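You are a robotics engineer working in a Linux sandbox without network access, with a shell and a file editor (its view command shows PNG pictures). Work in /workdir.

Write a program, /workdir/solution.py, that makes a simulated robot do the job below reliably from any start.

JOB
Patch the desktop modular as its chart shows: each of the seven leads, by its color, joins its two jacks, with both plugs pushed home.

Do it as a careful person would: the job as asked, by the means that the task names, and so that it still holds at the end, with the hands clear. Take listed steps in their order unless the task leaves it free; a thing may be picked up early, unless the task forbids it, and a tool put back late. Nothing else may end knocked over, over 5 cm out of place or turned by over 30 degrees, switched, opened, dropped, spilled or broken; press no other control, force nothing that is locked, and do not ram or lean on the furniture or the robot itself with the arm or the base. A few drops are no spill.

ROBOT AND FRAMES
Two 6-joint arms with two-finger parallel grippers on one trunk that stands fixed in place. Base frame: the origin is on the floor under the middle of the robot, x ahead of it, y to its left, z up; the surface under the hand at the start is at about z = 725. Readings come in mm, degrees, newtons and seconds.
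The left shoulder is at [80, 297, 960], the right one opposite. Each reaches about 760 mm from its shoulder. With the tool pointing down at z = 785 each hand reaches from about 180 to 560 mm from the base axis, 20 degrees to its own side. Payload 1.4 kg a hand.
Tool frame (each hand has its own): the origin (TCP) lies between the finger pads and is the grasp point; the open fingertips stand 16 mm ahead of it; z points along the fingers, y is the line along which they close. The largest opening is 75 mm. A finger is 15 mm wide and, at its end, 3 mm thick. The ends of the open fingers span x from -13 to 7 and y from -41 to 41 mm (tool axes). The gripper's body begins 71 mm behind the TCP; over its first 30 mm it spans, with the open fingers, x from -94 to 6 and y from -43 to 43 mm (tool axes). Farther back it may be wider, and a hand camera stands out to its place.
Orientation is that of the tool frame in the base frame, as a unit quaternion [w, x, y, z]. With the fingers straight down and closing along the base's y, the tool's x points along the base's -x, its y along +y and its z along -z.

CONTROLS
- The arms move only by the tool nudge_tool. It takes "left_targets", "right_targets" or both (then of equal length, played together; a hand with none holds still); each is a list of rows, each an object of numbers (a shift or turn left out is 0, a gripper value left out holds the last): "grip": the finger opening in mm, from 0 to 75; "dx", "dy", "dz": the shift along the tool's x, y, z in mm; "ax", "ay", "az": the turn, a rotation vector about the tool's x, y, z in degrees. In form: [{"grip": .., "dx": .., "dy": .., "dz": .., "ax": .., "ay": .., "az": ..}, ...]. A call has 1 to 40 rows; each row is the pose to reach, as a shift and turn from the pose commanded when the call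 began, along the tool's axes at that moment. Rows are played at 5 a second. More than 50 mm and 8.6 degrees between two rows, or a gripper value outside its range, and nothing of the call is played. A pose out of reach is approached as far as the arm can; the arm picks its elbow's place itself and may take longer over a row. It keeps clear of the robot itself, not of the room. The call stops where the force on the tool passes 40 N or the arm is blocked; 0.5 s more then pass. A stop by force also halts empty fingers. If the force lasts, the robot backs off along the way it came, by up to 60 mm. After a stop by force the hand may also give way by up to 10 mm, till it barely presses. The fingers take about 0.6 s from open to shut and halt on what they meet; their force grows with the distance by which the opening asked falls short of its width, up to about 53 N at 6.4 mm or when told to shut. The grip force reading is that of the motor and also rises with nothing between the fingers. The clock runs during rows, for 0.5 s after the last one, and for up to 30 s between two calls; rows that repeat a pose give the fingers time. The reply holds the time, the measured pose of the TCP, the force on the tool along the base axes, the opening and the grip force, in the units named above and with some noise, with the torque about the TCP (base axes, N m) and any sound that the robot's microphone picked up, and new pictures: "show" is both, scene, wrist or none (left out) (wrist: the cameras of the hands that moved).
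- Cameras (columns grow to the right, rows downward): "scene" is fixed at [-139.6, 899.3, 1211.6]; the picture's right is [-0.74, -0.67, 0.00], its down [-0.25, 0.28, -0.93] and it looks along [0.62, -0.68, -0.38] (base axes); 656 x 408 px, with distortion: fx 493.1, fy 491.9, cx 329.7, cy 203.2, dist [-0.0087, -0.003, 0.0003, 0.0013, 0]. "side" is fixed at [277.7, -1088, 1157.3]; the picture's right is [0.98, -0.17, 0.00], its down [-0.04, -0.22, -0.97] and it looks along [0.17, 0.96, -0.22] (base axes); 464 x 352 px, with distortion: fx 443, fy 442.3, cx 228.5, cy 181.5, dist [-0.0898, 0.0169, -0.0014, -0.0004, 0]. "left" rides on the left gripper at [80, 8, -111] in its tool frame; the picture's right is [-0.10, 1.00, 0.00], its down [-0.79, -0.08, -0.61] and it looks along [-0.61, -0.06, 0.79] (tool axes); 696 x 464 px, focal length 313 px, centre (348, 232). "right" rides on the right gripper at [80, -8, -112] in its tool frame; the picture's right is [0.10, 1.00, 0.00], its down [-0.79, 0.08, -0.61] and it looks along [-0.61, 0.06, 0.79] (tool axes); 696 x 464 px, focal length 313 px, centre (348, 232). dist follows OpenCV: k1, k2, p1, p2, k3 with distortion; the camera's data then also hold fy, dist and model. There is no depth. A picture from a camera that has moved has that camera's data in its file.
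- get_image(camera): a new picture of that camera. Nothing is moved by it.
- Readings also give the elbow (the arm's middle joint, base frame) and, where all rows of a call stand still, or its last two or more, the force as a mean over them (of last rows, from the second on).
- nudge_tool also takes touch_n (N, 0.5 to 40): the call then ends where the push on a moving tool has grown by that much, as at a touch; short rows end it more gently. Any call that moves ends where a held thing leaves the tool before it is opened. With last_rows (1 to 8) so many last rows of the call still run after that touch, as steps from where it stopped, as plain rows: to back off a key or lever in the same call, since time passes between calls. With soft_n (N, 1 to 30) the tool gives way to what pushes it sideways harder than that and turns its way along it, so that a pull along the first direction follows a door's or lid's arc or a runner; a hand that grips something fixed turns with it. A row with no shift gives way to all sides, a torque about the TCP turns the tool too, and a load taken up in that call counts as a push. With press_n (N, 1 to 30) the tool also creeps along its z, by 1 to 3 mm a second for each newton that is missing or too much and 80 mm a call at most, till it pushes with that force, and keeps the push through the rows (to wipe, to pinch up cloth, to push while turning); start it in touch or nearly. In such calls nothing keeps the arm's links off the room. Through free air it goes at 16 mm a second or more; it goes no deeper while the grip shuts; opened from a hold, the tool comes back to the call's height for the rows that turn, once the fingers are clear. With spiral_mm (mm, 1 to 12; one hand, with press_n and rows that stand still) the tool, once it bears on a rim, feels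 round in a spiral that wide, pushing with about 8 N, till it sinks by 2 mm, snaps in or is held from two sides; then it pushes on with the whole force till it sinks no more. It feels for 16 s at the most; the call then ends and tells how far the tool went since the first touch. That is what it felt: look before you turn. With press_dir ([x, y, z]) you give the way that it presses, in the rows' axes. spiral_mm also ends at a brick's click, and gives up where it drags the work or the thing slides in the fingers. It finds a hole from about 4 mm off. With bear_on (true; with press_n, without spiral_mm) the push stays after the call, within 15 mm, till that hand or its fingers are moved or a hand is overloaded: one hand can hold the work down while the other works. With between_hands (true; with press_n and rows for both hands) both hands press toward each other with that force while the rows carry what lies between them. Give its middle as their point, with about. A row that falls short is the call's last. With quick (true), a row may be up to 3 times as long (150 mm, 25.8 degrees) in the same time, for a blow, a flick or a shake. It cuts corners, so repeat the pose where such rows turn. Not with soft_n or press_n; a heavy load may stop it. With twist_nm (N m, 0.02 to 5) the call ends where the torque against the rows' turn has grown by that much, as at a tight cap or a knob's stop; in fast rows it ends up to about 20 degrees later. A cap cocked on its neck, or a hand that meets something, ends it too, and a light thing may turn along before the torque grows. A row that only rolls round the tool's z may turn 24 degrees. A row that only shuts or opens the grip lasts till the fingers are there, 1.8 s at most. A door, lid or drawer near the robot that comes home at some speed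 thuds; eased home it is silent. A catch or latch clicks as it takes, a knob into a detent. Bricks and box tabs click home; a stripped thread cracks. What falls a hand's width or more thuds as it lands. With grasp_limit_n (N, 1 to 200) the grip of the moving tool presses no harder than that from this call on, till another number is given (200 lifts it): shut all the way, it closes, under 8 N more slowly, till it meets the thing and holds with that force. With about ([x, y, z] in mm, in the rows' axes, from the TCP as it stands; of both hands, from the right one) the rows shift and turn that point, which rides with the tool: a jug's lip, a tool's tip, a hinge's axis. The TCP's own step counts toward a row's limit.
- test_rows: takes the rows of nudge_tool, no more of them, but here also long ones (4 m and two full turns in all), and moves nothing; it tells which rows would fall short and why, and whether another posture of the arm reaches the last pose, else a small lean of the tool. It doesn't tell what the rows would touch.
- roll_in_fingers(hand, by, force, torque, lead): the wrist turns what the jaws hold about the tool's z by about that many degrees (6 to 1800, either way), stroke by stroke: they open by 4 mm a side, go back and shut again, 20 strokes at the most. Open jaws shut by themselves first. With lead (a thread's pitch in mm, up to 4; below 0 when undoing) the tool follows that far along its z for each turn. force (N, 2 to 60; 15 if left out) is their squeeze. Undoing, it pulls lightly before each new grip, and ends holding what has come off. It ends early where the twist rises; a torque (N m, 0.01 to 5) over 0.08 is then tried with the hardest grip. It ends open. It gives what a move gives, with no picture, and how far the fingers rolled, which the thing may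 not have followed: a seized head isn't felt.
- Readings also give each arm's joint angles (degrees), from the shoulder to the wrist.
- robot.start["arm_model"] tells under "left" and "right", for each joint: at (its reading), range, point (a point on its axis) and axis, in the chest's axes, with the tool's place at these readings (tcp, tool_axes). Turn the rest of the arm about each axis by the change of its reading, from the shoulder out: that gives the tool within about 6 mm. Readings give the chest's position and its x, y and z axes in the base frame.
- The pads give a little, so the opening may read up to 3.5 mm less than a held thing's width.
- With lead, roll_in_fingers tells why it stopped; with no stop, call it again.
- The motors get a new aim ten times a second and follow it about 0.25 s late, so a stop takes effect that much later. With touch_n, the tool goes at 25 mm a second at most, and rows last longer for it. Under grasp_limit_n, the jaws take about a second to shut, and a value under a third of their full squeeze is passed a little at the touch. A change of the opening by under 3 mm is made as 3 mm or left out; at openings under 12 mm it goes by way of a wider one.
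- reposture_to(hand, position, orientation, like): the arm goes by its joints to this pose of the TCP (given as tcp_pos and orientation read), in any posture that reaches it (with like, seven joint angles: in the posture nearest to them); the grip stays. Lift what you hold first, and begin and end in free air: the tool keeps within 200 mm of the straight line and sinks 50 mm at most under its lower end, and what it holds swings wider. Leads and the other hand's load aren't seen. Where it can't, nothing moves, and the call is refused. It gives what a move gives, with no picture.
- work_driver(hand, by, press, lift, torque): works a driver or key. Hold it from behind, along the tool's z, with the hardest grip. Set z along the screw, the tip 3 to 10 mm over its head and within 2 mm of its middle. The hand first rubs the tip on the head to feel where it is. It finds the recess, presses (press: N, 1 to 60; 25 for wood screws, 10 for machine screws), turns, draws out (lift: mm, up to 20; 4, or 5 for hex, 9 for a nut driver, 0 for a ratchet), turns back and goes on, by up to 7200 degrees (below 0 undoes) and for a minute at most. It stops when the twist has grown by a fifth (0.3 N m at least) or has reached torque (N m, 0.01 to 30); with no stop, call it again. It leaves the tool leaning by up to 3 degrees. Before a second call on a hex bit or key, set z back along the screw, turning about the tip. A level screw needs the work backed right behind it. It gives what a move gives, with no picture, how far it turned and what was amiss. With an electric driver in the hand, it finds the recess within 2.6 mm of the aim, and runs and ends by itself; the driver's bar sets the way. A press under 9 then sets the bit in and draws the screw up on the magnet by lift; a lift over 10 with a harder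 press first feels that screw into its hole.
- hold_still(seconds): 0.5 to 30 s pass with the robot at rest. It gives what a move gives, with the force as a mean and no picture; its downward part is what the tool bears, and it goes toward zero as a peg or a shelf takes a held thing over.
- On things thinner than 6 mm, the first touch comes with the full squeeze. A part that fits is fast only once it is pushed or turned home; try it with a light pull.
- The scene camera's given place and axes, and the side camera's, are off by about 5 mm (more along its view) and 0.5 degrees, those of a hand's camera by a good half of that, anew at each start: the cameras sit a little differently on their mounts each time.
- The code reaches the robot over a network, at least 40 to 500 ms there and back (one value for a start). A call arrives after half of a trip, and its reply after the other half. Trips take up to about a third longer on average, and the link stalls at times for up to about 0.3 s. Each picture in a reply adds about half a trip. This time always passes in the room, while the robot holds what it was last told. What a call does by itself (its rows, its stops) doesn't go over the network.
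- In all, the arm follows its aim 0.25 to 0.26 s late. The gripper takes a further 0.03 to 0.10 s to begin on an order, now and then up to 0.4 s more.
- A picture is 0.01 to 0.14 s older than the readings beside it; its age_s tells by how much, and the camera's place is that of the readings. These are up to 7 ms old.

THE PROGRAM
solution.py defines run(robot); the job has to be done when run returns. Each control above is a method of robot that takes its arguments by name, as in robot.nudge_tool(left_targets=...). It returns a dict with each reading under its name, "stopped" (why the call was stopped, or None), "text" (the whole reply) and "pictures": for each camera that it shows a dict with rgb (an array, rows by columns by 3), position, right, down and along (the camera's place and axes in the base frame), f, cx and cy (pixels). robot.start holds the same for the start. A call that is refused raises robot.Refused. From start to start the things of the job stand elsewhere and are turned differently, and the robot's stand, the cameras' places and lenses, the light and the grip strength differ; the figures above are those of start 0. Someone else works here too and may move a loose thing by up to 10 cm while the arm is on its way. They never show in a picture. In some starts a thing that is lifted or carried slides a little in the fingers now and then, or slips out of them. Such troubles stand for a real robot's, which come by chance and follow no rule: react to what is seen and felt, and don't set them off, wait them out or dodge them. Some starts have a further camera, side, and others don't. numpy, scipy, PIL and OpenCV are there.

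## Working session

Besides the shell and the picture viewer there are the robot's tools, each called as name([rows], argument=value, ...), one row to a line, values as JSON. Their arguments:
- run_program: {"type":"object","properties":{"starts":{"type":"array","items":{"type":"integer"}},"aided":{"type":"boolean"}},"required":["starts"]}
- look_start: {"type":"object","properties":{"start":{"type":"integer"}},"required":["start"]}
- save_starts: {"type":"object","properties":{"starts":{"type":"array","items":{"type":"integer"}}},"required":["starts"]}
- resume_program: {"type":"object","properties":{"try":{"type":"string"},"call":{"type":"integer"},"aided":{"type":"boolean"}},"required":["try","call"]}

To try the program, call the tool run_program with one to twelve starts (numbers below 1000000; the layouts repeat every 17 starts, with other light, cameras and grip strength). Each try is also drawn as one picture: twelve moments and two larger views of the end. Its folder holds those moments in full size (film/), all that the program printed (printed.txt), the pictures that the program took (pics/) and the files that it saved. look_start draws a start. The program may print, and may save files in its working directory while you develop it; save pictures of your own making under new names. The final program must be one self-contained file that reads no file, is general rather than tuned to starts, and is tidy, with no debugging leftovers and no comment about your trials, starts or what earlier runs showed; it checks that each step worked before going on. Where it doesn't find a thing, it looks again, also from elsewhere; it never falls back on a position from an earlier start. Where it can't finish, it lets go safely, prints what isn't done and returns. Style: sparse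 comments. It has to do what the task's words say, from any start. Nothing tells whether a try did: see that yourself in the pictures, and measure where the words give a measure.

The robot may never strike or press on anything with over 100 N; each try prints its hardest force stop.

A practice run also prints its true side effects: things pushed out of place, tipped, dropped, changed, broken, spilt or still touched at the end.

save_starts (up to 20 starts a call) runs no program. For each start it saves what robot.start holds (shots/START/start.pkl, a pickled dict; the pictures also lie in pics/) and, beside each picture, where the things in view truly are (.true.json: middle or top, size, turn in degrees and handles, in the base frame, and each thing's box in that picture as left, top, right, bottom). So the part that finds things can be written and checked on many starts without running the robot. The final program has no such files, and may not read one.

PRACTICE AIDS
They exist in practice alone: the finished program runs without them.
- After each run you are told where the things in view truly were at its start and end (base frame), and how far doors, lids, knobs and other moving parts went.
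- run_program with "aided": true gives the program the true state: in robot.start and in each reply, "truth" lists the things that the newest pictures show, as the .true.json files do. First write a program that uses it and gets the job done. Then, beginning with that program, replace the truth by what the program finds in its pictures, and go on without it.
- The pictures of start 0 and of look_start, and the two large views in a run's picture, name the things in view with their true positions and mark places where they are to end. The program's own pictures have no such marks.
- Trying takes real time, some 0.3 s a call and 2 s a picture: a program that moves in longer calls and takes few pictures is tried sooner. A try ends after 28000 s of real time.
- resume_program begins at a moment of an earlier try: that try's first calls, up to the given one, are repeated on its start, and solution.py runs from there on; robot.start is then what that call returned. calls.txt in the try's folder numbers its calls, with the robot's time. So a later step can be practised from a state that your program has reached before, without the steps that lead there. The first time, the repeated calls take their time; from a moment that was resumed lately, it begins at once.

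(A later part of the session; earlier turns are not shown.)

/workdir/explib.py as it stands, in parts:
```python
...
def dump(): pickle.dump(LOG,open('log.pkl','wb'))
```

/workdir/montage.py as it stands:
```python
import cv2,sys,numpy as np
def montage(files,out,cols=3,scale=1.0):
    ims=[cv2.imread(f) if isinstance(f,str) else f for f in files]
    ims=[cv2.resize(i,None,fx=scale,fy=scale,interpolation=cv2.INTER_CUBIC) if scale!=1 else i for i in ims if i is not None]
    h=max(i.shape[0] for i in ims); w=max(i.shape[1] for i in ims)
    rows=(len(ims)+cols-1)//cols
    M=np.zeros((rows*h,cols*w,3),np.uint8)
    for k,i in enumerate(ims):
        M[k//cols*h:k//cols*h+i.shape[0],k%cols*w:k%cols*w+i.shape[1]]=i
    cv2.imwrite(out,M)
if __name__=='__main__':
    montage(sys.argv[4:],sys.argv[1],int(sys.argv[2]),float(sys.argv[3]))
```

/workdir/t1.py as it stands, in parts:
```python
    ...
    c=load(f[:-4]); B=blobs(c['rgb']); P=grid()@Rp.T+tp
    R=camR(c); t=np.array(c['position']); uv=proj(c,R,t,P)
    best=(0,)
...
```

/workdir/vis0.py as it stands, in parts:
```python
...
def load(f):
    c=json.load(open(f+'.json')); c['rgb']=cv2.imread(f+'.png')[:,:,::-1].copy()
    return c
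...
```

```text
cal l t 18.0 cmd [403. 125. 900.] err [-0.8  0.1  2.9] rot [-0.71 -0.05 -0.92] F [-2.3  3.1 -1.3] w 34.0 
near l t 20.5 cmd [478. 105. 805.] err [-4.6  1.5  5. ] rot [0.29 0.34 0.67] F [-5.   0.9  1.4] w 14.1 
near l t 23.3 cmd [478. 275. 770.] err [-4.   0.3 -8.2] rot [0.09 1.98 0.97] F [ 4.  -0.7 -2.5] w 14.1 
near l t 26.3 cmd [478. 465. 810.] err [ 0.4 -0.2  3.1] rot [ 0.54 -0.85  1.09] F [-3.6 -1.7  0.8] w 14.1 
top l t 28.8 cmd [428. 531. 864.] err [ 3.2 -5.4  6.2] rot [-0.11 -1.38  0.46] F [-6.8 -3.5 -1.6] w 34.0 
hover l t 31.4 cmd [438. 421. 799.] err [-4.7  2.  -7.4] rot [ 0.06  1.87 -0.22] F [ 3.4  2.7 -1.1] w 34.0 
hover l t 34.6 cmd [438. 643. 799.] err [ 2.  -0.9  7.3] rot [ 1.04 -0.38  0.99] F [-4.5 -5.3  0.1] w 34.0 
park l t 38.2 cmd [300. 450. 980.] err [ 0.7  3.  -3.5] rot [-0.63 -0.1  -0.74] F [ 1.3  1.2 -0.8] w 74.5 
survey r t 42.8 cmd [360.  75. 900.] err [-2.4 -7.4  0.4] rot [-1.14  1.34  0.64] F [-1.9 -4.2 -0.1] w 0.0 
cal r t 46.5 cmd [ 403. -200.  900.] err [ 4.3  1.9 -1.8] rot [-0.24 -0.43 -0.59] F [ 3.7  1.7 -0.3] w 34.0 
near r t 50.3 cmd [443. 105. 820.] err [0.1 0.7 9.8] rot [ 1.02 -0.49  0.63] F [-6.2 -6.9  0.1] w 14.1 
top r t 52.8 cmd [439.   0. 864.] err [ 0.7 -0.5  7.2] rot [ 0.34 -1.83 -0.69] F [-3.7 -1.6 -0.5] w 34.0 
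hover r t 55.4 cmd [449. -60. 799.] err [ -7.7   2.2 -12.7] rot [-0.34  2.34  0.38] F [ 2.7  3.4 -1.7] w 34.0 
hover r t 57.5 cmd [449.  14. 799.] err [-1.9  2.7  5.9] rot [ 1.04 -0.27  0.99] F [-5.4 -4.7  0.7] w 34.0 
side r t 62.0 cmd [ 330. -120.  930.] err [-1.3  0.2 -9.5] rot [-1.02  1.15 -0.86] F [ 1.2  2.7 -2.3] w 75.0 
 l t 65.1 cmd [350. 150. 900.] err [-3.8  4.3  1.4] rot [-0.34  0.23 -1.38] F [-3.   2.2 -0.5] w 14.3 
side r t 66.2 cmd [ 330. -120.  930.] err [-1.   0.2 -8.9] rot [-0.93  1.03 -0.82] F [ 0.7  1.2 -2.3] w 75.0 
28.39648747444153

start 11: the program ran to its end; ended at 64 s after 22 calls; force stops 0; side effects: none; picture: runs/003_start11/film.png
truly, at the start (base frame, mm): red synth lead middle [282.0, 520.0, 740.0]; red synth plug middle [406.0, 538.0, 744.0], turned -90.0 degrees; red synth plug middle [406.0, 501.0, 744.0], turned -90.0 degrees; orange synth lead middle [281.0, 298.0, 740.0]; orange synth plug middle [405.0, 315.0, 744.0], turned -90.0 degrees; orange synth plug middle [405.0, 279.0, 744.0], turned -90.0 degrees; yellow synth lead middle [274.0, -243.0, 740.0]; yellow synth plug middle [398.0, -226.0, 744.0], turned -91.0 degrees; yellow synth plug middle [398.0, -263.0, 744.0], turned -91.0 degrees; green synth lead middle [281.0, 372.0, 740.0]; green synth plug middle [405.0, 389.0, 744.0], turned -90.0 degrees; green synth plug middle [405.0, 353.0, 744.0], turned -90.0 degrees; blue synth lead middle [282.0, 446.0, 740.0]; blue synth plug middle [406.0, 464.0, 744.0], turned -90.0 degrees; blue synth plug middle [406.0, 427.0, 744.0], turned -90.0 degrees; purple synth lead middle [276.0, -95.0, 740.0]
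truly, at the end (base frame, mm): red synth lead middle [282.0, 520.0, 740.0]; red synth plug middle [406.0, 538.0, 744.0], turned -90.0 degrees; red synth plug middle [406.0, 501.0, 744.0], turned -90.0 degrees; orange synth lead middle [281.0, 298.0, 740.0]; orange synth plug middle [405.0, 315.0, 744.0], turned -90.0 degrees; orange synth plug middle [405.0, 279.0, 744.0], turned -90.0 degrees; yellow synth lead middle [274.0, -243.0, 740.0]; yellow synth plug middle [398.0, -226.0, 744.0], turned -91.0 degrees; yellow synth plug middle [398.0, -263.0, 744.0], turned -91.0 degrees; green synth lead middle [281.0, 372.0, 740.0]; green synth plug middle [405.0, 389.0, 744.0], turned -90.0 degrees; green synth plug middle [405.0, 353.0, 744.0], turned -90.0 degrees; blue synth lead middle [282.0, 446.0, 740.0]; blue synth plug middle [406.0, 464.0, 744.0], turned -90.0 degrees; blue synth plug middle [406.0, 427.0, 744.0], turned -90.0 degrees; purple synth lead middle [276.0, -95.0, 740.0]
 520.0, 740.0], 'corners': [[208.0, 502.0, 739.0], [373.0, 501.0, 744.0], [373.0, 538.0, 744.0], [216.0, 543.0, 739.0]], 'top_z': 744.0}
 r t 3.1 cmd [ 300. -350.  980.] err [-0.6 -0.8  0.1] rot [-0.89  0.82 -1.69] F [ 2.7 -0.6  1.1] w 74.9 
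survey l t 6.0 cmd [330. 180. 960.] err [-0.2 -0.5 -0.6] rot [ 0.24  1.57 -0.65] F [ 3.2 -0.8  1.1] w 74.9 
survey l t 8.2 cmd [360. 133. 900.] err [0.1 1.1 2.5] rot [-0.14  0.48 -0.29] F [-0.7  1.1  1. ] w 0.0 
chart l t 11.0 cmd [ 500.  133. 1000.] err [-9.3 -2.3 -6.5] rot [-0.14  1.66 -0.63] F [-4.4  1.6  0.1] w 0.0 
cal l t 14.4 cmd [360. 303. 900.] err [7.2 0.7 3.2] rot [ 0.55 -1.1   1.03] F [ 2.7 -1.1  0.5] w 34.0 
cal l t 18.1 cmd [360. -17. 900.] err [-2.1  1.8  1.1] rot [-1.09  0.7  -0.5 ] F [-1.5  4.7 -1.1] w 34.0 
near l t 20.7 cmd [435. -37. 805.] err [-7.3  6.2  2. ] rot [0.96 0.57 0.85] F [-4.1  3.2  0.1] w 13.9 
near l t 23.5 cmd [435. 133. 770.] err [-3.2  0.9 -9.7] rot [1.26 1.76 1.05] F [ 3.9 -3.2 -1.7] w 13.9 
near l t 26.5 cmd [435. 323. 810.] err [ 2.8  1.8 -5.8] rot [0.32 0.2  1.03] F [ 3.3 -0.6 -2.4] w 13.9 
top l t 29.2 cmd [385. 389. 864.] err [-1.6 -4.9  1.7] rot [-0.34 -0.69  0.69] F [-5.2 -1.5 -0.1] w 34.0 
hover l t 31.9 cmd [395. 279. 799.] err [-5.3  1.7 -5.1] rot [ 0.01  1.76 -0.47] F [ 3.3  1.6 -1.6] w 34.0 
hover l t 35.1 cmd [395. 501. 799.] err [-2.1  2.1  2.9] rot [ 0.82 -0.27  0.93] F [-3.1 -3.5  1.2] w 34.0 
park l t 38.4 cmd [300. 450. 980.] err [-2.3 -0.3 -9.3] rot [-1.18  0.6   0.36] F [-0.3  0.5 -2.1] w 74.9 
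survey r t 42.2 cmd [360. -67. 900.] err [-1.6 -1.9  6.6] rot [0.63 0.29 0.72] F [ 0.3 -0.9  1.8] w 0.0 
cal r t 44.9 cmd [ 360. -200.  900.] err [ 5.4 -0.6  0.6] rot [-0.25 -0.51 -0.87] F [3.9 1.6 0.8] w 34.0 
near r t 47.9 cmd [400. -37. 820.] err [-3.1 -0.4  1.7] rot [ 0.99 -0.16  0.74] F [-3.1 -3.7  0.4] w 13.9 
top r t 50.5 cmd [ 378. -166.  864.] err [-2.  -2.  -4.2] rot [-1.15 -0.11 -0.46] F [-3.7 -1.5 -1.3] w 34.0 
hover r t 53.0 cmd [ 388. -226.  799.] err [-3.1  4.7 -4.7] rot [0.66 1.62 0.18] F [ 2.6  1.8 -1.6] w 34.0 
hover r t 55.2 cmd [ 388. -152.  799.] err [-1.8  0.3  2.2] rot [ 0.74 -0.16  0.79] F [-3.2 -2.   0.6] w 34.0 
side r t 59.6 cmd [ 330. -120.  930.] err [-2.1 -2.6 -9.6] rot [-1.16  0.83 -0.74] F [-0.9  1.3 -1.4] w 74.9 
 l t 62.8 cmd [350. 150. 900.] err [-7.7  5.9 -0.9] rot [ 0.    0.92 -1.26] F [-4.4  1.4 -1.6] w 13.9 
side r t 63.8 cmd [ 330. -120.  930.] err [-1.6 -2.7 -9.1] rot [-1.06  0.71 -0.71] F [-1.3  0.7 -1.6] w 74.9 
27.3852756023407

start 16: the program ran to its end; ended at 56 s after 22 calls; force stops 0; side effects: none; picture: runs/003_start16/film.png
truly, at the start (base frame, mm): red synth lead middle [281.0, 467.0, 740.0]; red synth plug middle [405.0, 488.0, 744.0], turned -89.0 degrees; red synth plug middle [405.0, 450.0, 744.0], turned -89.0 degrees; orange synth lead middle [285.0, 245.0, 740.0]; orange synth plug middle [408.0, 265.0, 744.0], turned -89.0 degrees; orange synth plug middle [409.0, 229.0, 744.0], turned -89.0 degrees; yellow synth lead middle [268.0, -294.0, 740.0]; yellow synth plug middle [392.0, -273.0, 744.0], turned -89.0 degrees; yellow synth plug middle [392.0, -310.0, 744.0], turned -89.0 degrees; green synth lead middle [283.0, 319.0, 740.0]; green synth plug middle [407.0, 339.0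, 744.0], turned -89.0 degrees; green synth plug middle [408.0, 303.0, 744.0], turned -89.0 degrees; blue synth lead middle [282.0, 393.0, 740.0]; blue synth plug middle [406.0, 414.0, 744.0], turned -89.0 degrees; blue synth plug middle [407.0, 376.0, 744.0], turned -89.0 degrees; purple synth lead middle [266.0, -146.0, 740.0]
truly, at the end (base frame, mm): red synth lead middle [281.0, 467.0, 740.0]; red synth plug middle [405.0, 488.0, 744.0], turned -89.0 degrees; red synth plug middle [405.0, 450.0, 744.0], turned -89.0 degrees; orange synth lead middle [285.0, 245.0, 740.0]; orange synth plug middle [408.0, 265.0, 744.0], turned -89.0 degrees; orange synth plug middle [409.0, 229.0, 744.0], turned -89.0 degrees; yellow synth lead middle [268.0, -294.0, 740.0]; yellow synth plug middle [392.0, -273.0, 744.0], turned -89.0 degrees; yellow synth plug middle [392.0, -310.0, 744.0], turned -89.0 degrees; green synth lead middle [283.0, 319.0, 740.0]; green synth plug middle [407.0, 339.0, 744.0], turned -89.0 degrees; green synth plug middle [408.0, 303.0, 744.0], turned -89.0 degrees; blue synth lead middle [282.0, 393.0, 740.0]; blue synth plug middle [406.0, 414.0, 744.0], turned -89.0 degrees; blue synth plug middle [407.0, 376.0, 744.0], turned -89.0 degrees; purple synth lead middle [266.0, -146.0, 740.0]
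0], 'corners': [[207.0, 448.0, 739.0], [372.0, 450.0, 744.0], [372.0, 487.0, 744.0], [215.0, 489.0, 739.0]], 'top_z': 744.0}
 r t 2.4 cmd [ 300. -350.  980.] err [-3.3  0.1  2.4] rot [-0.86  0.94 -2.03] F [-0.9  0.  -0.8] w 75.0 
survey l t 5.0 cmd [330. 180. 960.] err [-0.3  0.  -2.7] rot [ 0.31  1.36 -0.86] F [ 3.4 -0.2  1.4] w 75.0 
survey l t 7.1 cmd [360.  83. 900.] err [-7.8  8.  -4.6] rot [ 0.71  1.46 -0.96] F [-1.8  3.5 -0.6] w 0.0 
chart l t 9.6 cmd [ 504.   83. 1000.] err [-9.  -4.6 -2.1] rot [-0.37  1.4  -0.91] F [-4.7  2.4 -1.1] w 0.0 
cal l t 12.7 cmd [364. 253. 900.] err [ 6.7 -0.1  1.3] rot [ 0.2  -0.65  0.89] F [ 4.  -0.5  0. ] w 34.1 
cal l t 16.2 cmd [364. -67. 900.] err [-2.3  1.8  1.9] rot [-1.07  0.37 -0.76] F [-2.3  6.1 -1.5] w 34.1 
near l t 18.5 cmd [439. -87. 805.] err [-1.2  4.4  7.4] rot [ 0.4 -0.6  0.7] F [-5.   5.   0.6] w 14.1 
near l t 21.0 cmd [439.  83. 770.] err [ -3.5   4.1 -12. ] rot [1.51 1.15 1.  ] F [ 3.  -3.7 -2. ] w 14.1 
near l t 23.7 cmd [439. 273. 810.] err [ 3.1  2.7 -6.8] rot [0.65 0.82 1.12] F [ 4.   0.  -0.9] w 14.1 
top l t 26.0 cmd [389. 339. 864.] err [-0.2  0.9  1.6] rot [ 0.69 -0.8   0.69] F [-5.4 -1.5 -0.4] w 34.1 
hover l t 28.3 cmd [399. 229. 799.] err [-1.8  0.9 -4.2] rot [-0.07  1.4  -1.09] F [ 3.5 -0.7 -1.3] w 34.1 
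hover l t 31.2 cmd [399. 451. 799.] err [0.5 2.9 3.2] rot [ 0.82 -0.74  0.93] F [-3.  -2.9  0.7] w 34.1 
park l t 33.9 cmd [300. 450. 980.] err [ 1.2 -4.7 -9.1] rot [-1.39  0.6   0.11] F [ 0.   0.  -2.1] w 74.8 
survey r t 36.9 cmd [ 360. -117.  900.] err [0.9 2.5 8.2] rot [ 0.4  -0.11  0.85] F [ 0.3 -0.6  2.5] w 0.0 
cal r t 38.8 cmd [ 364. -200.  900.] err [ 5.9 -0.9  1.1] rot [-0.32 -0.91 -1.04] F [ 3.   1.6 -0.8] w 34.1 
near r t 41.3 cmd [404. -87. 820.] err [-3.4 -2.3  1.7] rot [ 0.74 -0.16  0.79] F [-3.5 -3.7  0.7] w 14.1 
top r t 43.5 cmd [ 372. -213.  864.] err [-0.5 -0.8  0.2] rot [-0.69 -1.15 -0.57] F [-5.  -1.6  0. ] w 34.1 
hover r t 45.8 cmd [ 382. -273.  799.] err [-3.5  2.7 -5.1] rot [0.47 1.76 0.01] F [ 3.3  0.8 -2.3] w 34.1 
hover r t 47.7 cmd [ 382. -199.  799.] err [-1.7 -0.5  0.9] rot [ 0.38 -0.38  0.81] F [-4.5 -2.6  1.9] w 34.1 
side r t 51.8 cmd [ 330. -120.  930.] err [-1.5 -2.6 -8.7] rot [-1.21  0.65 -0.93] F [-1.1  1.1 -2.2] w 75.0 
 l t 54.7 cmd [350. 150. 900.] err [-7.2  5.6  0. ] rot [-0.23  0.46 -1.49] F [-4.1  1.7 -1.7] w 14.3 
side r t 55.5 cmd [ 330. -120.  930.] err [-1.  -2.7 -8. ] rot [-1.22  0.58 -0.79] F [-1.1  1.  -1.7] w 75.0 
23.79711627960205
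```

```bash
cd /workdir; ls runs; tail -n 30 runs/*start16/printed.txt | cut -c1-200
```

```text
002_start0
003_start0
003_start1
003_start11
003_start16
003_start2
003_start3
003_start4
003_start5
003_start7
003_start8
<class 'list'> {'name': 'red synth lead', 'centre': [281.0, 467.0, 740.0], 'corners': [[207.0, 448.0, 739.0], [372.0, 450.0, 744.0], [372.0, 487.0, 744.0], [215.0, 489.0, 739.0]], 'top_z': 744.0}
 r t 2.4 cmd [ 300. -350.  980.] err [-3.3  0.1  2.4] rot [-0.86  0.94 -2.03] F [-0.9  0.  -0.8] w 75.0 
survey l t 5.0 cmd [330. 180. 960.] err [-0.3  0.  -2.7] rot [ 0.31  1.36 -0.86] F [ 3.4 -0.2  1.4] w 75.0 
survey l t 7.1 cmd [360.  83. 900.] err [-7.8  8.  -4.6] rot [ 0.71  1.46 -0.96] F [-1.8  3.5 -0.6] w 0.0 
chart l t 9.6 cmd [ 504.   83. 1000.] err [-9.  -4.6 -2.1] rot [-0.37  1.4  -0.91] F [-4.7  2.4 -1.1] w 0.0 
cal l t 12.7 cmd [364. 253. 900.] err [ 6.7 -0.1  1.3] rot [ 0.2  -0.65  0.89] F [ 4.  -0.5  0. ] w 34.1 
cal l t 16.2 cmd [364. -67. 900.] err [-2.3  1.8  1.9] rot [-1.07  0.37 -0.76] F [-2.3  6.1 -1.5] w 34.1 
near l t 18.5 cmd [439. -87. 805.] err [-1.2  4.4  7.4] rot [ 0.4 -0.6  0.7] F [-5.   5.   0.6] w 14.1 
near l t 21.0 cmd [439.  83. 770.] err [ -3.5   4.1 -12. ] rot [1.51 1.15 1.  ] F [ 3.  -3.7 -2. ] w 14.1 
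near l t 23.7 cmd [439. 273. 810.] err [ 3.1  2.7 -6.8] rot [0.65 0.82 1.12] F [ 4.   0.  -0.9] w 14.1 
top l t 26.0 cmd [389. 339. 864.] err [-0.2  0.9  1.6] rot [ 0.69 -0.8   0.69] F [-5.4 -1.5 -0.4] w 34.1 
hover l t 28.3 cmd [399. 229. 799.] err [-1.8  0.9 -4.2] rot [-0.07  1.4  -1.09] F [ 3.5 -0.7 -1.3] w 34.1 
hover l t 31.2 cmd [399. 451. 799.] err [0.5 2.9 3.2] rot [ 0.82 -0.74  0.93] F [-3.  -2.9  0.7] w 34.1 
park l t 33.9 cmd [300. 450. 980.] err [ 1.2 -4.7 -9.1] rot [-1.39  0.6   0.11] F [ 0.   0.  -2.1] w 74.8 
survey r t 36.9 cmd [ 360. -117.  900.] err [0.9 2.5 8.2] rot [ 0.4  -0.11  0.85] F [ 0.3 -0.6  2.5] w 0.0 
cal r t 38.8 cmd [ 364. -200.  900.] err [ 5.9 -0.9  1.1] rot [-0.32 -0.91 -1.04] F [ 3.   1.6 -0.8] w 34.1 
near r t 41.3 cmd [404. -87. 820.] err [-3.4 -2.3  1.7] rot [ 0.74 -0.16  0.79] F [-3.5 -3.7  0.7] w 14.1 
top r t 43.5 cmd [ 372. -213.  864.] err [-0.5 -0.8  0.2] rot [-0.69 -1.15 -0.57] F [-5.  -1.6  0. ] w 34.1 
hover r t 45.8 cmd [ 382. -273.  799.] err [-3.5  2.7 -5.1] rot [0.47 1.76 0.01] F [ 3.3  0.8 -2.3] w 34.1 
hover r t 47.7 cmd [ 382. -199.  799.] err [-1.7 -0.5  0.9] rot [ 0.38 -0.38  0.81] F [-4.5 -2.6  1.9] w 34.1 
side r t 51.8 cmd [ 330. -120.  930.] err [-1.5 -2.6 -8.7] rot [-1.21  0.65 -0.93] F [-1.1  1.1 -2.2] w 75.0 
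 l t 54.7 cmd [350. 150. 900.] err [-7.2  5.6  0. ] rot [-0.23  0.46 -1.49] F [-4.1  1.7 -1.7] w 14.3 
side r t 55.5 cmd [ 330. -120.  930.] err [-1.  -2.7 -8. ] rot [-1.22  0.58 -0.79] F [-1.1  1.  -1.7] w 75.0 
23.79711627960205
```

```bash
cd /workdir
python3 - <<'E'
import pickle,cv2
from montage import montage
ims=[]
for s,tags in((16,[1,2,3,6,7,9,10,16,17]),(3,[3,10,20])):
    L=pickle.load(open(f'runs/003_start{s}/log.pkl','rb'))
    for k in tags:
        p=L[k if k!=20 else 21]['o']['pictures']; ims.append(list(p.values())[0]['rgb'][:,:,::-1].copy())
montage(ims,'v/a.png',3,.9)
E
```

```text
(no output)
```

View /workdir/v/a.png

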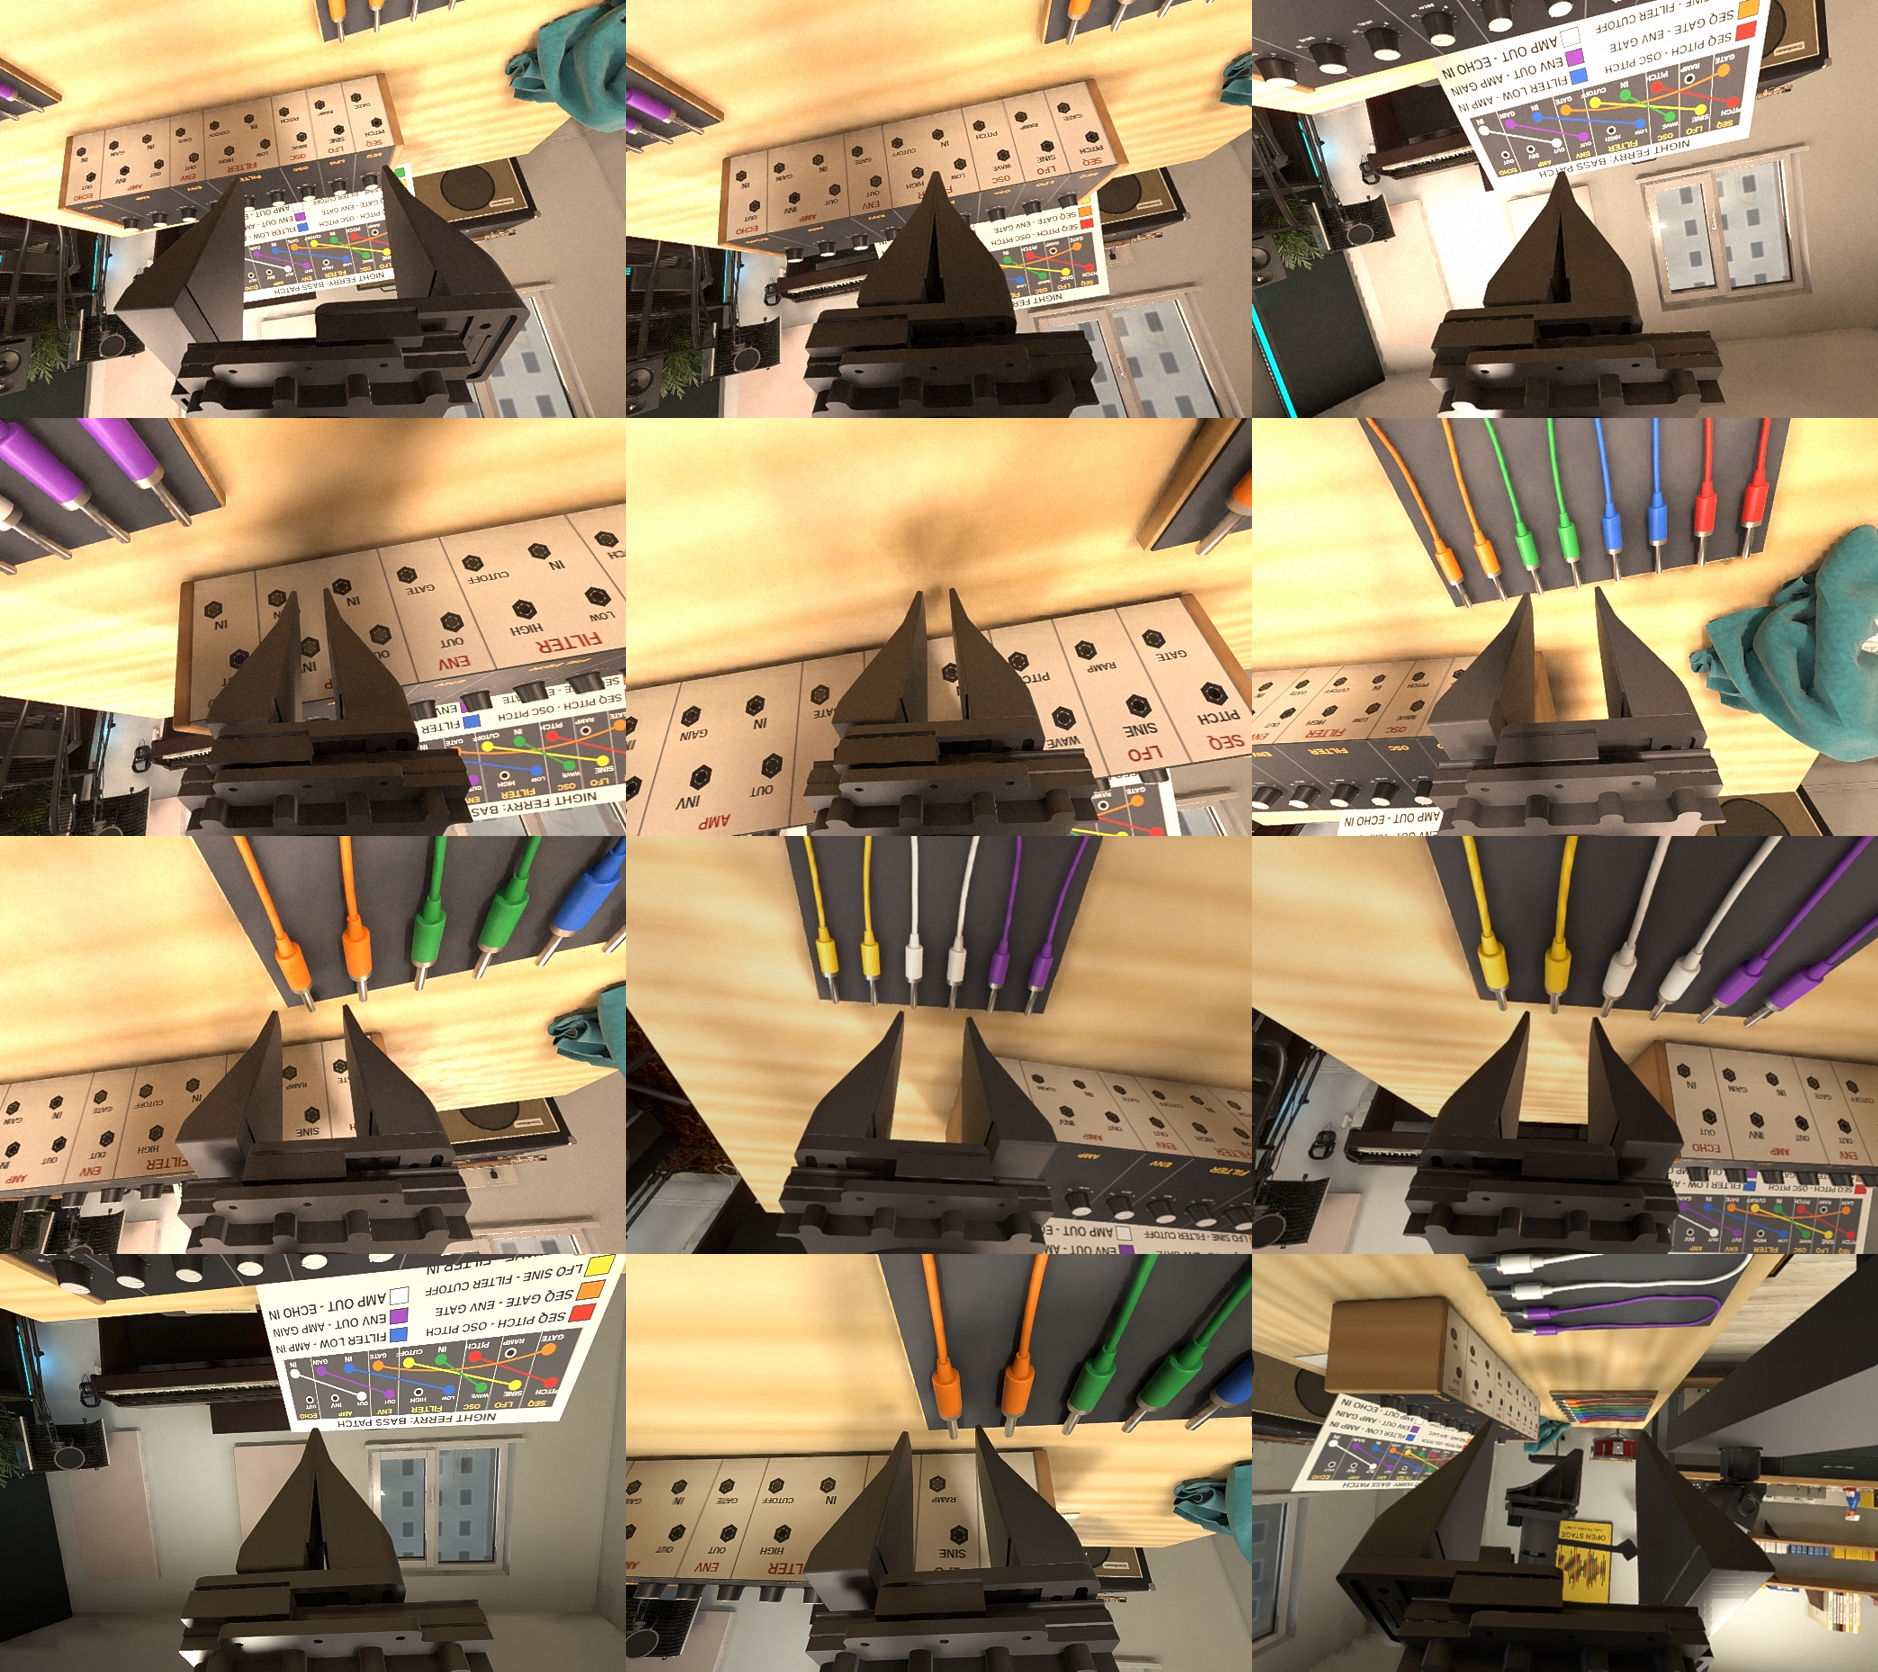

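```bash
mkdir -p /workdir/src; cd /workdir; cat > src/00_base.py <<'E'
"""Patch a desktop modular synthesizer as its chart shows.

The hand cameras guide everything: the jack panel is the reference that corrects the arms'
readings, the chart gives the connections, and each plug is found by its colour and outline.
Units are mm, radians and N unless a name says otherwise.
"""
import cv2
import numpy as np
from scipy import ndimage
from scipy.optimize import least_squares
from scipy.spatial.transform import Rotation

X, Y, Z = np.eye(3)
DEG = np.pi / 180
TABLE_Z = 725.0
MAT_Z = 737.0


def unit(v):
    return v / np.linalg.norm(v, axis=-1, keepdims=True)


def turn(rotvec):
    return cv2.Rodrigues(np.asarray(rotvec, float))[0]


def rotvec(matrix):
    return Rotation.from_matrix(matrix).as_rotvec()


def wrap(angle):
    return (angle + np.pi) % (2 * np.pi) - np.pi


def heading(yaw):
    return np.array([np.cos(yaw), np.sin(yaw), 0.0])


class Pose:
    """A rigid transform."""

    def __init__(self, R=np.eye(3), t=(0, 0, 0)):
        self.R, self.t = np.array(R, float), np.array(t, float)

    def __matmul__(self, other):
        return Pose(self.R @ other.R, self(other.t))

    def __call__(self, points):
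        return np.asarray(points, float) @ self.R.T + self.t

    def inv(self):
        return Pose(self.R.T, -self.R.T @ self.t)

    def shifted(self, offset):
        return Pose(self.R, self.t + offset)

    def error_to(self, other):
        return np.r_[other.t - self.t, rotvec(other.R @ self.R.T)]

    def moved(self, twist):
        return Pose(turn(twist[3:]) @ self.R, self.t + twist[:3])


class View:
    """A hand camera's picture with the best known pose of that camera."""

    def __init__(self, picture):
        self.rgb = np.ascontiguousarray(picture["rgb"], np.float32)
        self.gray = self.rgb.mean(axis=2)
        self.f = float(picture["f"])
        self.centre = np.array([picture["cx"], picture["cy"]], float) - 0.5
        axes = np.array([picture[k] for k in ("right", "down", "along")], float).T
        self.read = Pose(Rotation.from_matrix(axes).as_matrix(), picture["position"])
        self.pose = self.read

    def project(self, points, pose=None):
        pose = pose or self.pose
        local = (np.asarray(points) - pose.t) @ pose.R
        return self.f * local[..., :2] / np.maximum(local[..., 2:], 1.0) + self.centre

    def rays(self, pixels, pose=None):
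        flat = (np.asarray(pixels, float) - self.centre) / self.f
        return unit(np.concatenate([flat, np.ones_like(flat[..., :1])], -1)) @ (pose or self.pose).R.T

    def on_level(self, pixels, z):
        rays = self.rays(pixels)
        return self.pose.t + rays * (z - self.pose.t[2]) / np.minimum(rays[..., 2:], -1e-3)

    def sees(self, pixels, margin=2):
        size = np.array(self.gray.shape[::-1])
        return np.all((pixels >= margin) & (pixels <= size - 1 - margin), axis=-1)


def sample(image, pixels, border=cv2.BORDER_REPLICATE):
    grid = np.clip(np.asarray(pixels, np.float32), -1e4, 1e4)
    if grid.ndim == 2:
        return cv2.remap(image, grid[None], None, cv2.INTER_LINEAR, borderMode=border)[0]
    return cv2.remap(image, grid, None, cv2.INTER_LINEAR, borderMode=border)


def fit_camera(view, guess, points, pixels, prior=(30.0, 5 * DEG), scale=0.5):
    """The camera pose near guess that puts the points on their pixels, and each point's miss."""
    weights = np.repeat([0.3 / prior[0], 0.3 / prior[1]], 3)
    pose = guess
    for step in range(12):
        local = (points - pose.t) @ pose.R
        miss = pixels - view.project(points, pose)
        trust = 1 / np.sqrt(1 + (miss ** 2).sum(1) / (scale + 30 * 0.4 ** step) ** 2)
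        lens = np.zeros((len(points), 2, 3))
        lens[:, 0, 0] = lens[:, 1, 1] = view.f / local[:, 2]
        lens[:, :, 2] = -view.f * local[:, :2] / local[:, 2:] ** 2
        shift = -lens @ pose.R.T
        spin = np.cross((points - pose.t)[:, None], shift)
        rows = (np.concatenate([shift, spin], 2) * trust[:, None, None]).reshape(-1, 6)
        wanted = np.r_[(miss * trust[:, None]).ravel(), weights * pose.error_to(guess)]
        pose = pose.moved(np.linalg.lstsq(np.vstack([rows, np.diag(weights)]), wanted, rcond=None)[0])
    return pose, np.linalg.norm(pixels - view.project(points, pose), axis=1)


E
cat > src/10_panel.py <<'E'
# Panel frame: x into the case, y to the left, z up. Jacks 0-8 are the upper row from the left, 9-17 the lower.
PITCH = 48.0
JACKS = np.array([[0, (4 - column) * PITCH + 9 * row, 21 * row] for row in (1, -1) for column in range(9)])
PANEL_Z = 778.0
FACE_HALF = np.array([216.0, 56.0])


def dark_spots(view):
    """Centres and diameters of compact dark spots on a lighter ground."""
    gray = cv2.GaussianBlur(view.gray, (0, 0), 0.7)
    ratio = gray / (cv2.morphologyEx(gray, cv2.MORPH_CLOSE, np.ones((31, 31), np.uint8)) + 1)
    labels, _ = ndimage.label(ndimage.binary_fill_holes(ratio < 0.6))
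    spots = []
    for index, box in enumerate(ndimage.find_objects(labels), 1):
        box = tuple(slice(max(s.start - 2, 0), s.stop + 2) for s in box)
        blob = labels[box] == index
        if not 25 <= blob.sum() <= 1200:
            continue
        axes = np.linalg.eigvalsh(np.cov(np.nonzero(blob), bias=True))
        if axes[0] < 0.2 * axes[1] or blob.sum() < 0.95 * 4 * np.pi * np.sqrt(axes.prod()):
            continue
        weight = np.clip((0.85 - ratio[box]) / 0.5, 0, 1) * ndimage.binary_dilation(blob)
        weight[ndimage.binary_erosion(blob)] = 1
        row, column = ndimage.center_of_mass(weight)
        spots.append((column + box[1].start, row + box[0].start, 2 * np.sqrt(blob.sum() / np.pi)))
    return np.array(spots).reshape(-1, 3)


def find_jack_grid(view):
    """Camera pose in the panel's frame from the pattern of empty jacks, and the jacks that were seen."""
    spots = dark_spots(view)
    rays = view.rays(spots[:, :2])
    ahead = rays[:, 0] > 0.3
    spots, flat = spots[ahead], rays[ahead] / rays[ahead, :1]
    best = (None, np.zeros(len(JACKS), bool))
    for a in range(len(spots)):
        for b in range(len(spots)):
            step = flat[a] - flat[b]
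            spacing = np.linalg.norm(spots[a, :2] - spots[b, :2]) / spots[[a, b], 2].mean()
            if abs(step[2]) >= 0.35 * step[1] or not 2.4 < spacing < 5:
                continue
            for first in (11, 12, 13, 14):
                guess = Pose(view.pose.R, JACKS[first] - flat[a] * PITCH / step[1])
                pose, points, pixels = guess, JACKS[first:first + 2], spots[[a, b], :2]
                for reach in (60, 110, 170, 500, 500):
                    pose, _ = fit_camera(view, guess, points, pixels, (100.0, 6 * DEG))
                    gaps = np.linalg.norm(view.project(JACKS, pose)[:, None] - spots[:, :2], axis=2)
                    near = np.linalg.norm(JACKS - JACKS[first] + Y * PITCH / 2, axis=1) < reach
                    seen = near & (gaps.min(1) < (5 if reach < 500 else 2.5))
                    points, pixels = JACKS[seen], spots[gaps.argmin(1)[seen], :2]
                    if seen.sum() < 3:
                        break
                else:
                    if seen.sum() > best[1].sum():
                        best = (fit_camera(view, guess, points, pixels, (100.0, 6 * DEG), 0.3)[0], seen)
                    if seen.sum() >= 17:
                        return best
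                if seen.sum() < 3:
                    break
    return best


class PanelPrint:
    """The panel's jacks and lettering as first seen, for finding the panel again behind plugs and cords."""

    SCALE = 1.5
    HALF = np.array([17, 11])

    def __init__(self, view, pose):
        self.patches = []
        face = self.flatten(view, pose, 0)
        centres = [jack[1:] + [0, rise] for jack in JACKS for rise in (0, 16)]
        centres += [np.array([y, 48.0]) for y in np.arange(-4, 4.5, 0.5) * PITCH]
        for centre in centres:
            at = np.round((centre + FACE_HALF + 8) * self.SCALE).astype(int)
            patch = self.window(face, at, 0)
            if patch.std() > 0.05 and np.percentile(patch, 70) > 0.85:
                self.patches.append((at, patch.copy()))

    def flatten(self, view, pose, margin):
        half = FACE_HALF + 8 + margin / self.SCALE
        ys, zs = (np.arange(2 * h * self.SCALE + 1) / self.SCALE - h for h in half)
        grid = np.stack(np.broadcast_arrays(0.0, ys[None], zs[:, None]), -1)
        face = cv2.GaussianBlur(sample(view.gray, view.project(grid, pose), cv2.BORDER_CONSTANT), (0, 0), 0.9)
        return (face + 8) / (cv2.morphologyEx(face, cv2.MORPH_CLOSE, np.ones((29, 29), np.uint8)) + 8)

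    def window(self, face, at, margin):
        low, high = at - self.HALF, at + self.HALF + 1 + 2 * margin
        return face[low[1]:high[1], low[0]:high[0]]

    def scores(self, view, pose, margin):
        face = self.flatten(view, pose, margin)
        face += np.random.default_rng(0).normal(0, 0.01, face.shape).astype(np.float32)
        return [cv2.matchTemplate(self.window(face, at, margin), patch, cv2.TM_CCOEFF_NORMED)
                for at, patch in self.patches]

    def matches(self, view, pose, scores, least):
        points, found = [], []
        for (at, _), score in zip(self.patches, scores):
            row, column = np.unravel_index(score.argmax(), score.shape)
            if score[row, column] < least or not 0 < min(row, column) <= max(row, column) < len(score) - 1:
                continue
            fine = [(a - c) / (2 * (a - 2 * b + c) - 1e-6)
                    for a, b, c in (score[row, column - 1:column + 2], score[row - 1:row + 2, column])]
            points.append(np.r_[0, at / self.SCALE - FACE_HALF - 8])
            found.append(points[-1] + np.r_[0, (np.array([column, row]) + fine - len(score) // 2) / self.SCALE])
        return np.array(points).reshape(-1, 3), view.project(np.array(found).reshape(-1, 3), pose)

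    def locate(self, view, guess, search=25.0):
        """Camera pose in the panel's frame with the matched points and pixels, or None."""
        margin, slack = int(search * self.SCALE), 10
        scores = self.scores(view, guess, margin)
        spread = np.ones((slack + 1, slack + 1), np.uint8)
        votes = sum(cv2.dilate(np.maximum(s - 0.65, 0) ** 2, spread) for s in scores)
        row, column = np.unravel_index(cv2.GaussianBlur(votes, (0, 0), 3).argmax(), votes.shape)
        guess = guess.shifted(-np.array([0, column - margin, row - margin]) / self.SCALE)
        pose = guess
        for margin, least, tolerance in ((slack + 4, 0.72, 1.5), (5, 0.78, 0.6), (3, 0.8, 0.3)):
            points, pixels = self.matches(view, pose, self.scores(view, pose, margin), least)
            if len(points) < 5:
                return None
            pose, miss = fit_camera(view, guess, points, pixels, (20.0, 2 * DEG), tolerance)
        good = miss < 0.8
        return (pose, points[good], pixels[good]) if good.sum() >= 6 else None


E
cat > lib.py <<'E'
import glob,pickle,time,sys,json
for f in sorted(glob.glob('/workdir/src/*.py')): exec(compile(open(f).read(),f,'exec'))
np.set_printoptions(precision=2,suppress=True,linewidth=200)
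from montage import montage
E
cat > t2.py <<'E'
from lib import *
D={}
for s in (0,1,2,3,4,5,7,8,11,16):
    L=pickle.load(open(f'runs/003_start{s}/log.pkl','rb'))
    v=View(L[2]['o']['pictures']['left']); t=time.time(); p,seen=find_jack_grid(v); t=time.time()-t
    W=v.read@p.inv()
    pr=PanelPrint(v,p); print(s,seen.sum(),'%.2fs'%t,W.t,rotvec(W.R)/DEG,len(pr.patches))
    out=[];rec=[]
    for l in L:
        if not l['o'].get('pictures') or l['tag'] in('chart','side','park'): continue
        v=View(l['o']['pictures'][l['side']])
        if l['side']=='right' and l['tag']=='survey':
            p,seen=find_jack_grid(v); W=v.read@p.inv(); out.append('|%d|'%seen.sum())
        t=time.time(); r=pr.locate(v,W.inv()@v.read,40); t=time.time()-t
        if r is None: out.append('-'); continue
        e=np.linalg.norm(v.project(r[1],r[0])-r[2],axis=1)
        out.append('%d/%.2f'%(len(e),np.sqrt((e**2).mean())))
        rec.append((l['side'],l['tag'],l['o'][l['side']+'_joint angles'],l['o'][l['side']+'_tcp_pos'],l['o'][l['side']+'_orientation'],v.read.R,v.read.t,r[0].R,r[0].t,r[1],r[2]))
    print('  ',*out,'%.2fs'%t); D[s]=rec
pickle.dump(D,open('cal.pkl','wb'))
E
python3 t2.py
```

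```text
0 18 0.27s [564.48 187.42 787.31] [-3.27 -0.85  7.41] 47
   45/0.09 47/0.02 42/0.13 42/0.12 17/0.23 24/0.17 21/0.15 25/0.15 24/0.18 19/0.12 |18| 44/0.12 38/0.13 28/0.15 19/0.19 17/0.13 21/0.13 0.11s
1 18 0.16s [509.06 199.71 770.87] [ 2.98  2.41 -9.86] 49
   49/0.16 49/0.06 45/0.16 48/0.11 25/0.20 33/0.18 26/0.11 23/0.15 24/0.15 16/0.11 |16| 23/0.16 21/0.16 18/0.24 10/0.18 7/0.37 10/0.16 0.12s
2 18 0.12s [549.94 129.52 798.19] [-0.21 -2.17  7.01] 50
   47/0.11 50/0.07 42/0.14 43/0.18 17/0.16 24/0.24 19/0.20 23/0.15 24/0.13 7/0.17 |17| 45/0.13 38/0.13 25/0.31 17/0.29 12/0.20 17/0.22 0.11s
3 18 0.12s [498.34 272.97 797.63] [ 2.28 -2.85  2.08] 51
   50/0.14 51/0.04 44/0.12 43/0.13 18/0.20 26/0.18 22/0.20 27/0.20 23/0.15 14/0.22 |18| 49/0.13 38/0.12 24/0.16 17/0.19 16/0.24 20/0.18 0.11s
4 18 0.12s [517.31 177.93 785.83] [-2.37 -0.68 -1.02] 49
   47/0.11 49/0.05 43/0.11 42/0.10 18/0.11 27/0.20 22/0.16 25/0.17 22/0.16 21/0.13 |18| 48/0.13 44/0.12 33/0.13 22/0.14 17/0.18 24/0.16 0.11s
5 18 0.12s [500.52  84.11 795.79] [-2.49 -1.3   4.32] 51
   51/0.11 51/0.06 47/0.12 46/0.14 27/0.21 25/0.19 24/0.17 26/0.14 29/0.17 10/0.31 |17| 48/0.13 38/0.13 33/0.19 20/0.24 19/0.16 21/0.21 0.11s
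7 18 0.13s [484.36  52.03 780.3 ] [-3.87  0.91 -0.51] 51
   49/0.15 51/0.07 41/0.13 46/0.18 22/0.13 28/0.20 17/0.12 19/0.18 20/0.20 11/0.17 |18| 48/0.14 43/0.15 30/0.18 22/0.16 18/0.18 21/0.21 0.11s
8 18 0.12s [543.42 242.04 777.08] [-1.79  0.73  2.42] 46
   45/0.10 46/0.02 44/0.11 42/0.12 20/0.26 30/0.24 22/0.10 26/0.18 25/0.17 10/0.11 |17| 44/0.11 44/0.10 34/0.18 25/0.17 17/0.17 22/0.17 0.11s
11 18 0.13s [510.89 137.69 773.71] [-2.04  1.61  6.6 ] 51
   51/0.12 51/0.08 48/0.13 45/0.12 19/0.14 26/0.19 25/0.17 27/0.21 30/0.16 19/0.19 |18| 49/0.13 43/0.15 31/0.14 19/0.15 19/0.17 23/0.15 0.12s
16 18 0.20s [512.3   47.5  798.04] [-5.68 -2.69  0.56] 51
   46/0.10 51/0.05 41/0.13 44/0.14 21/0.18 22/0.22 15/0.12 6/0.22 23/0.14 8/0.37 |18| 48/0.13 40/0.14 33/0.15 23/0.25 24/0.24 25/0.15 0.11s
```

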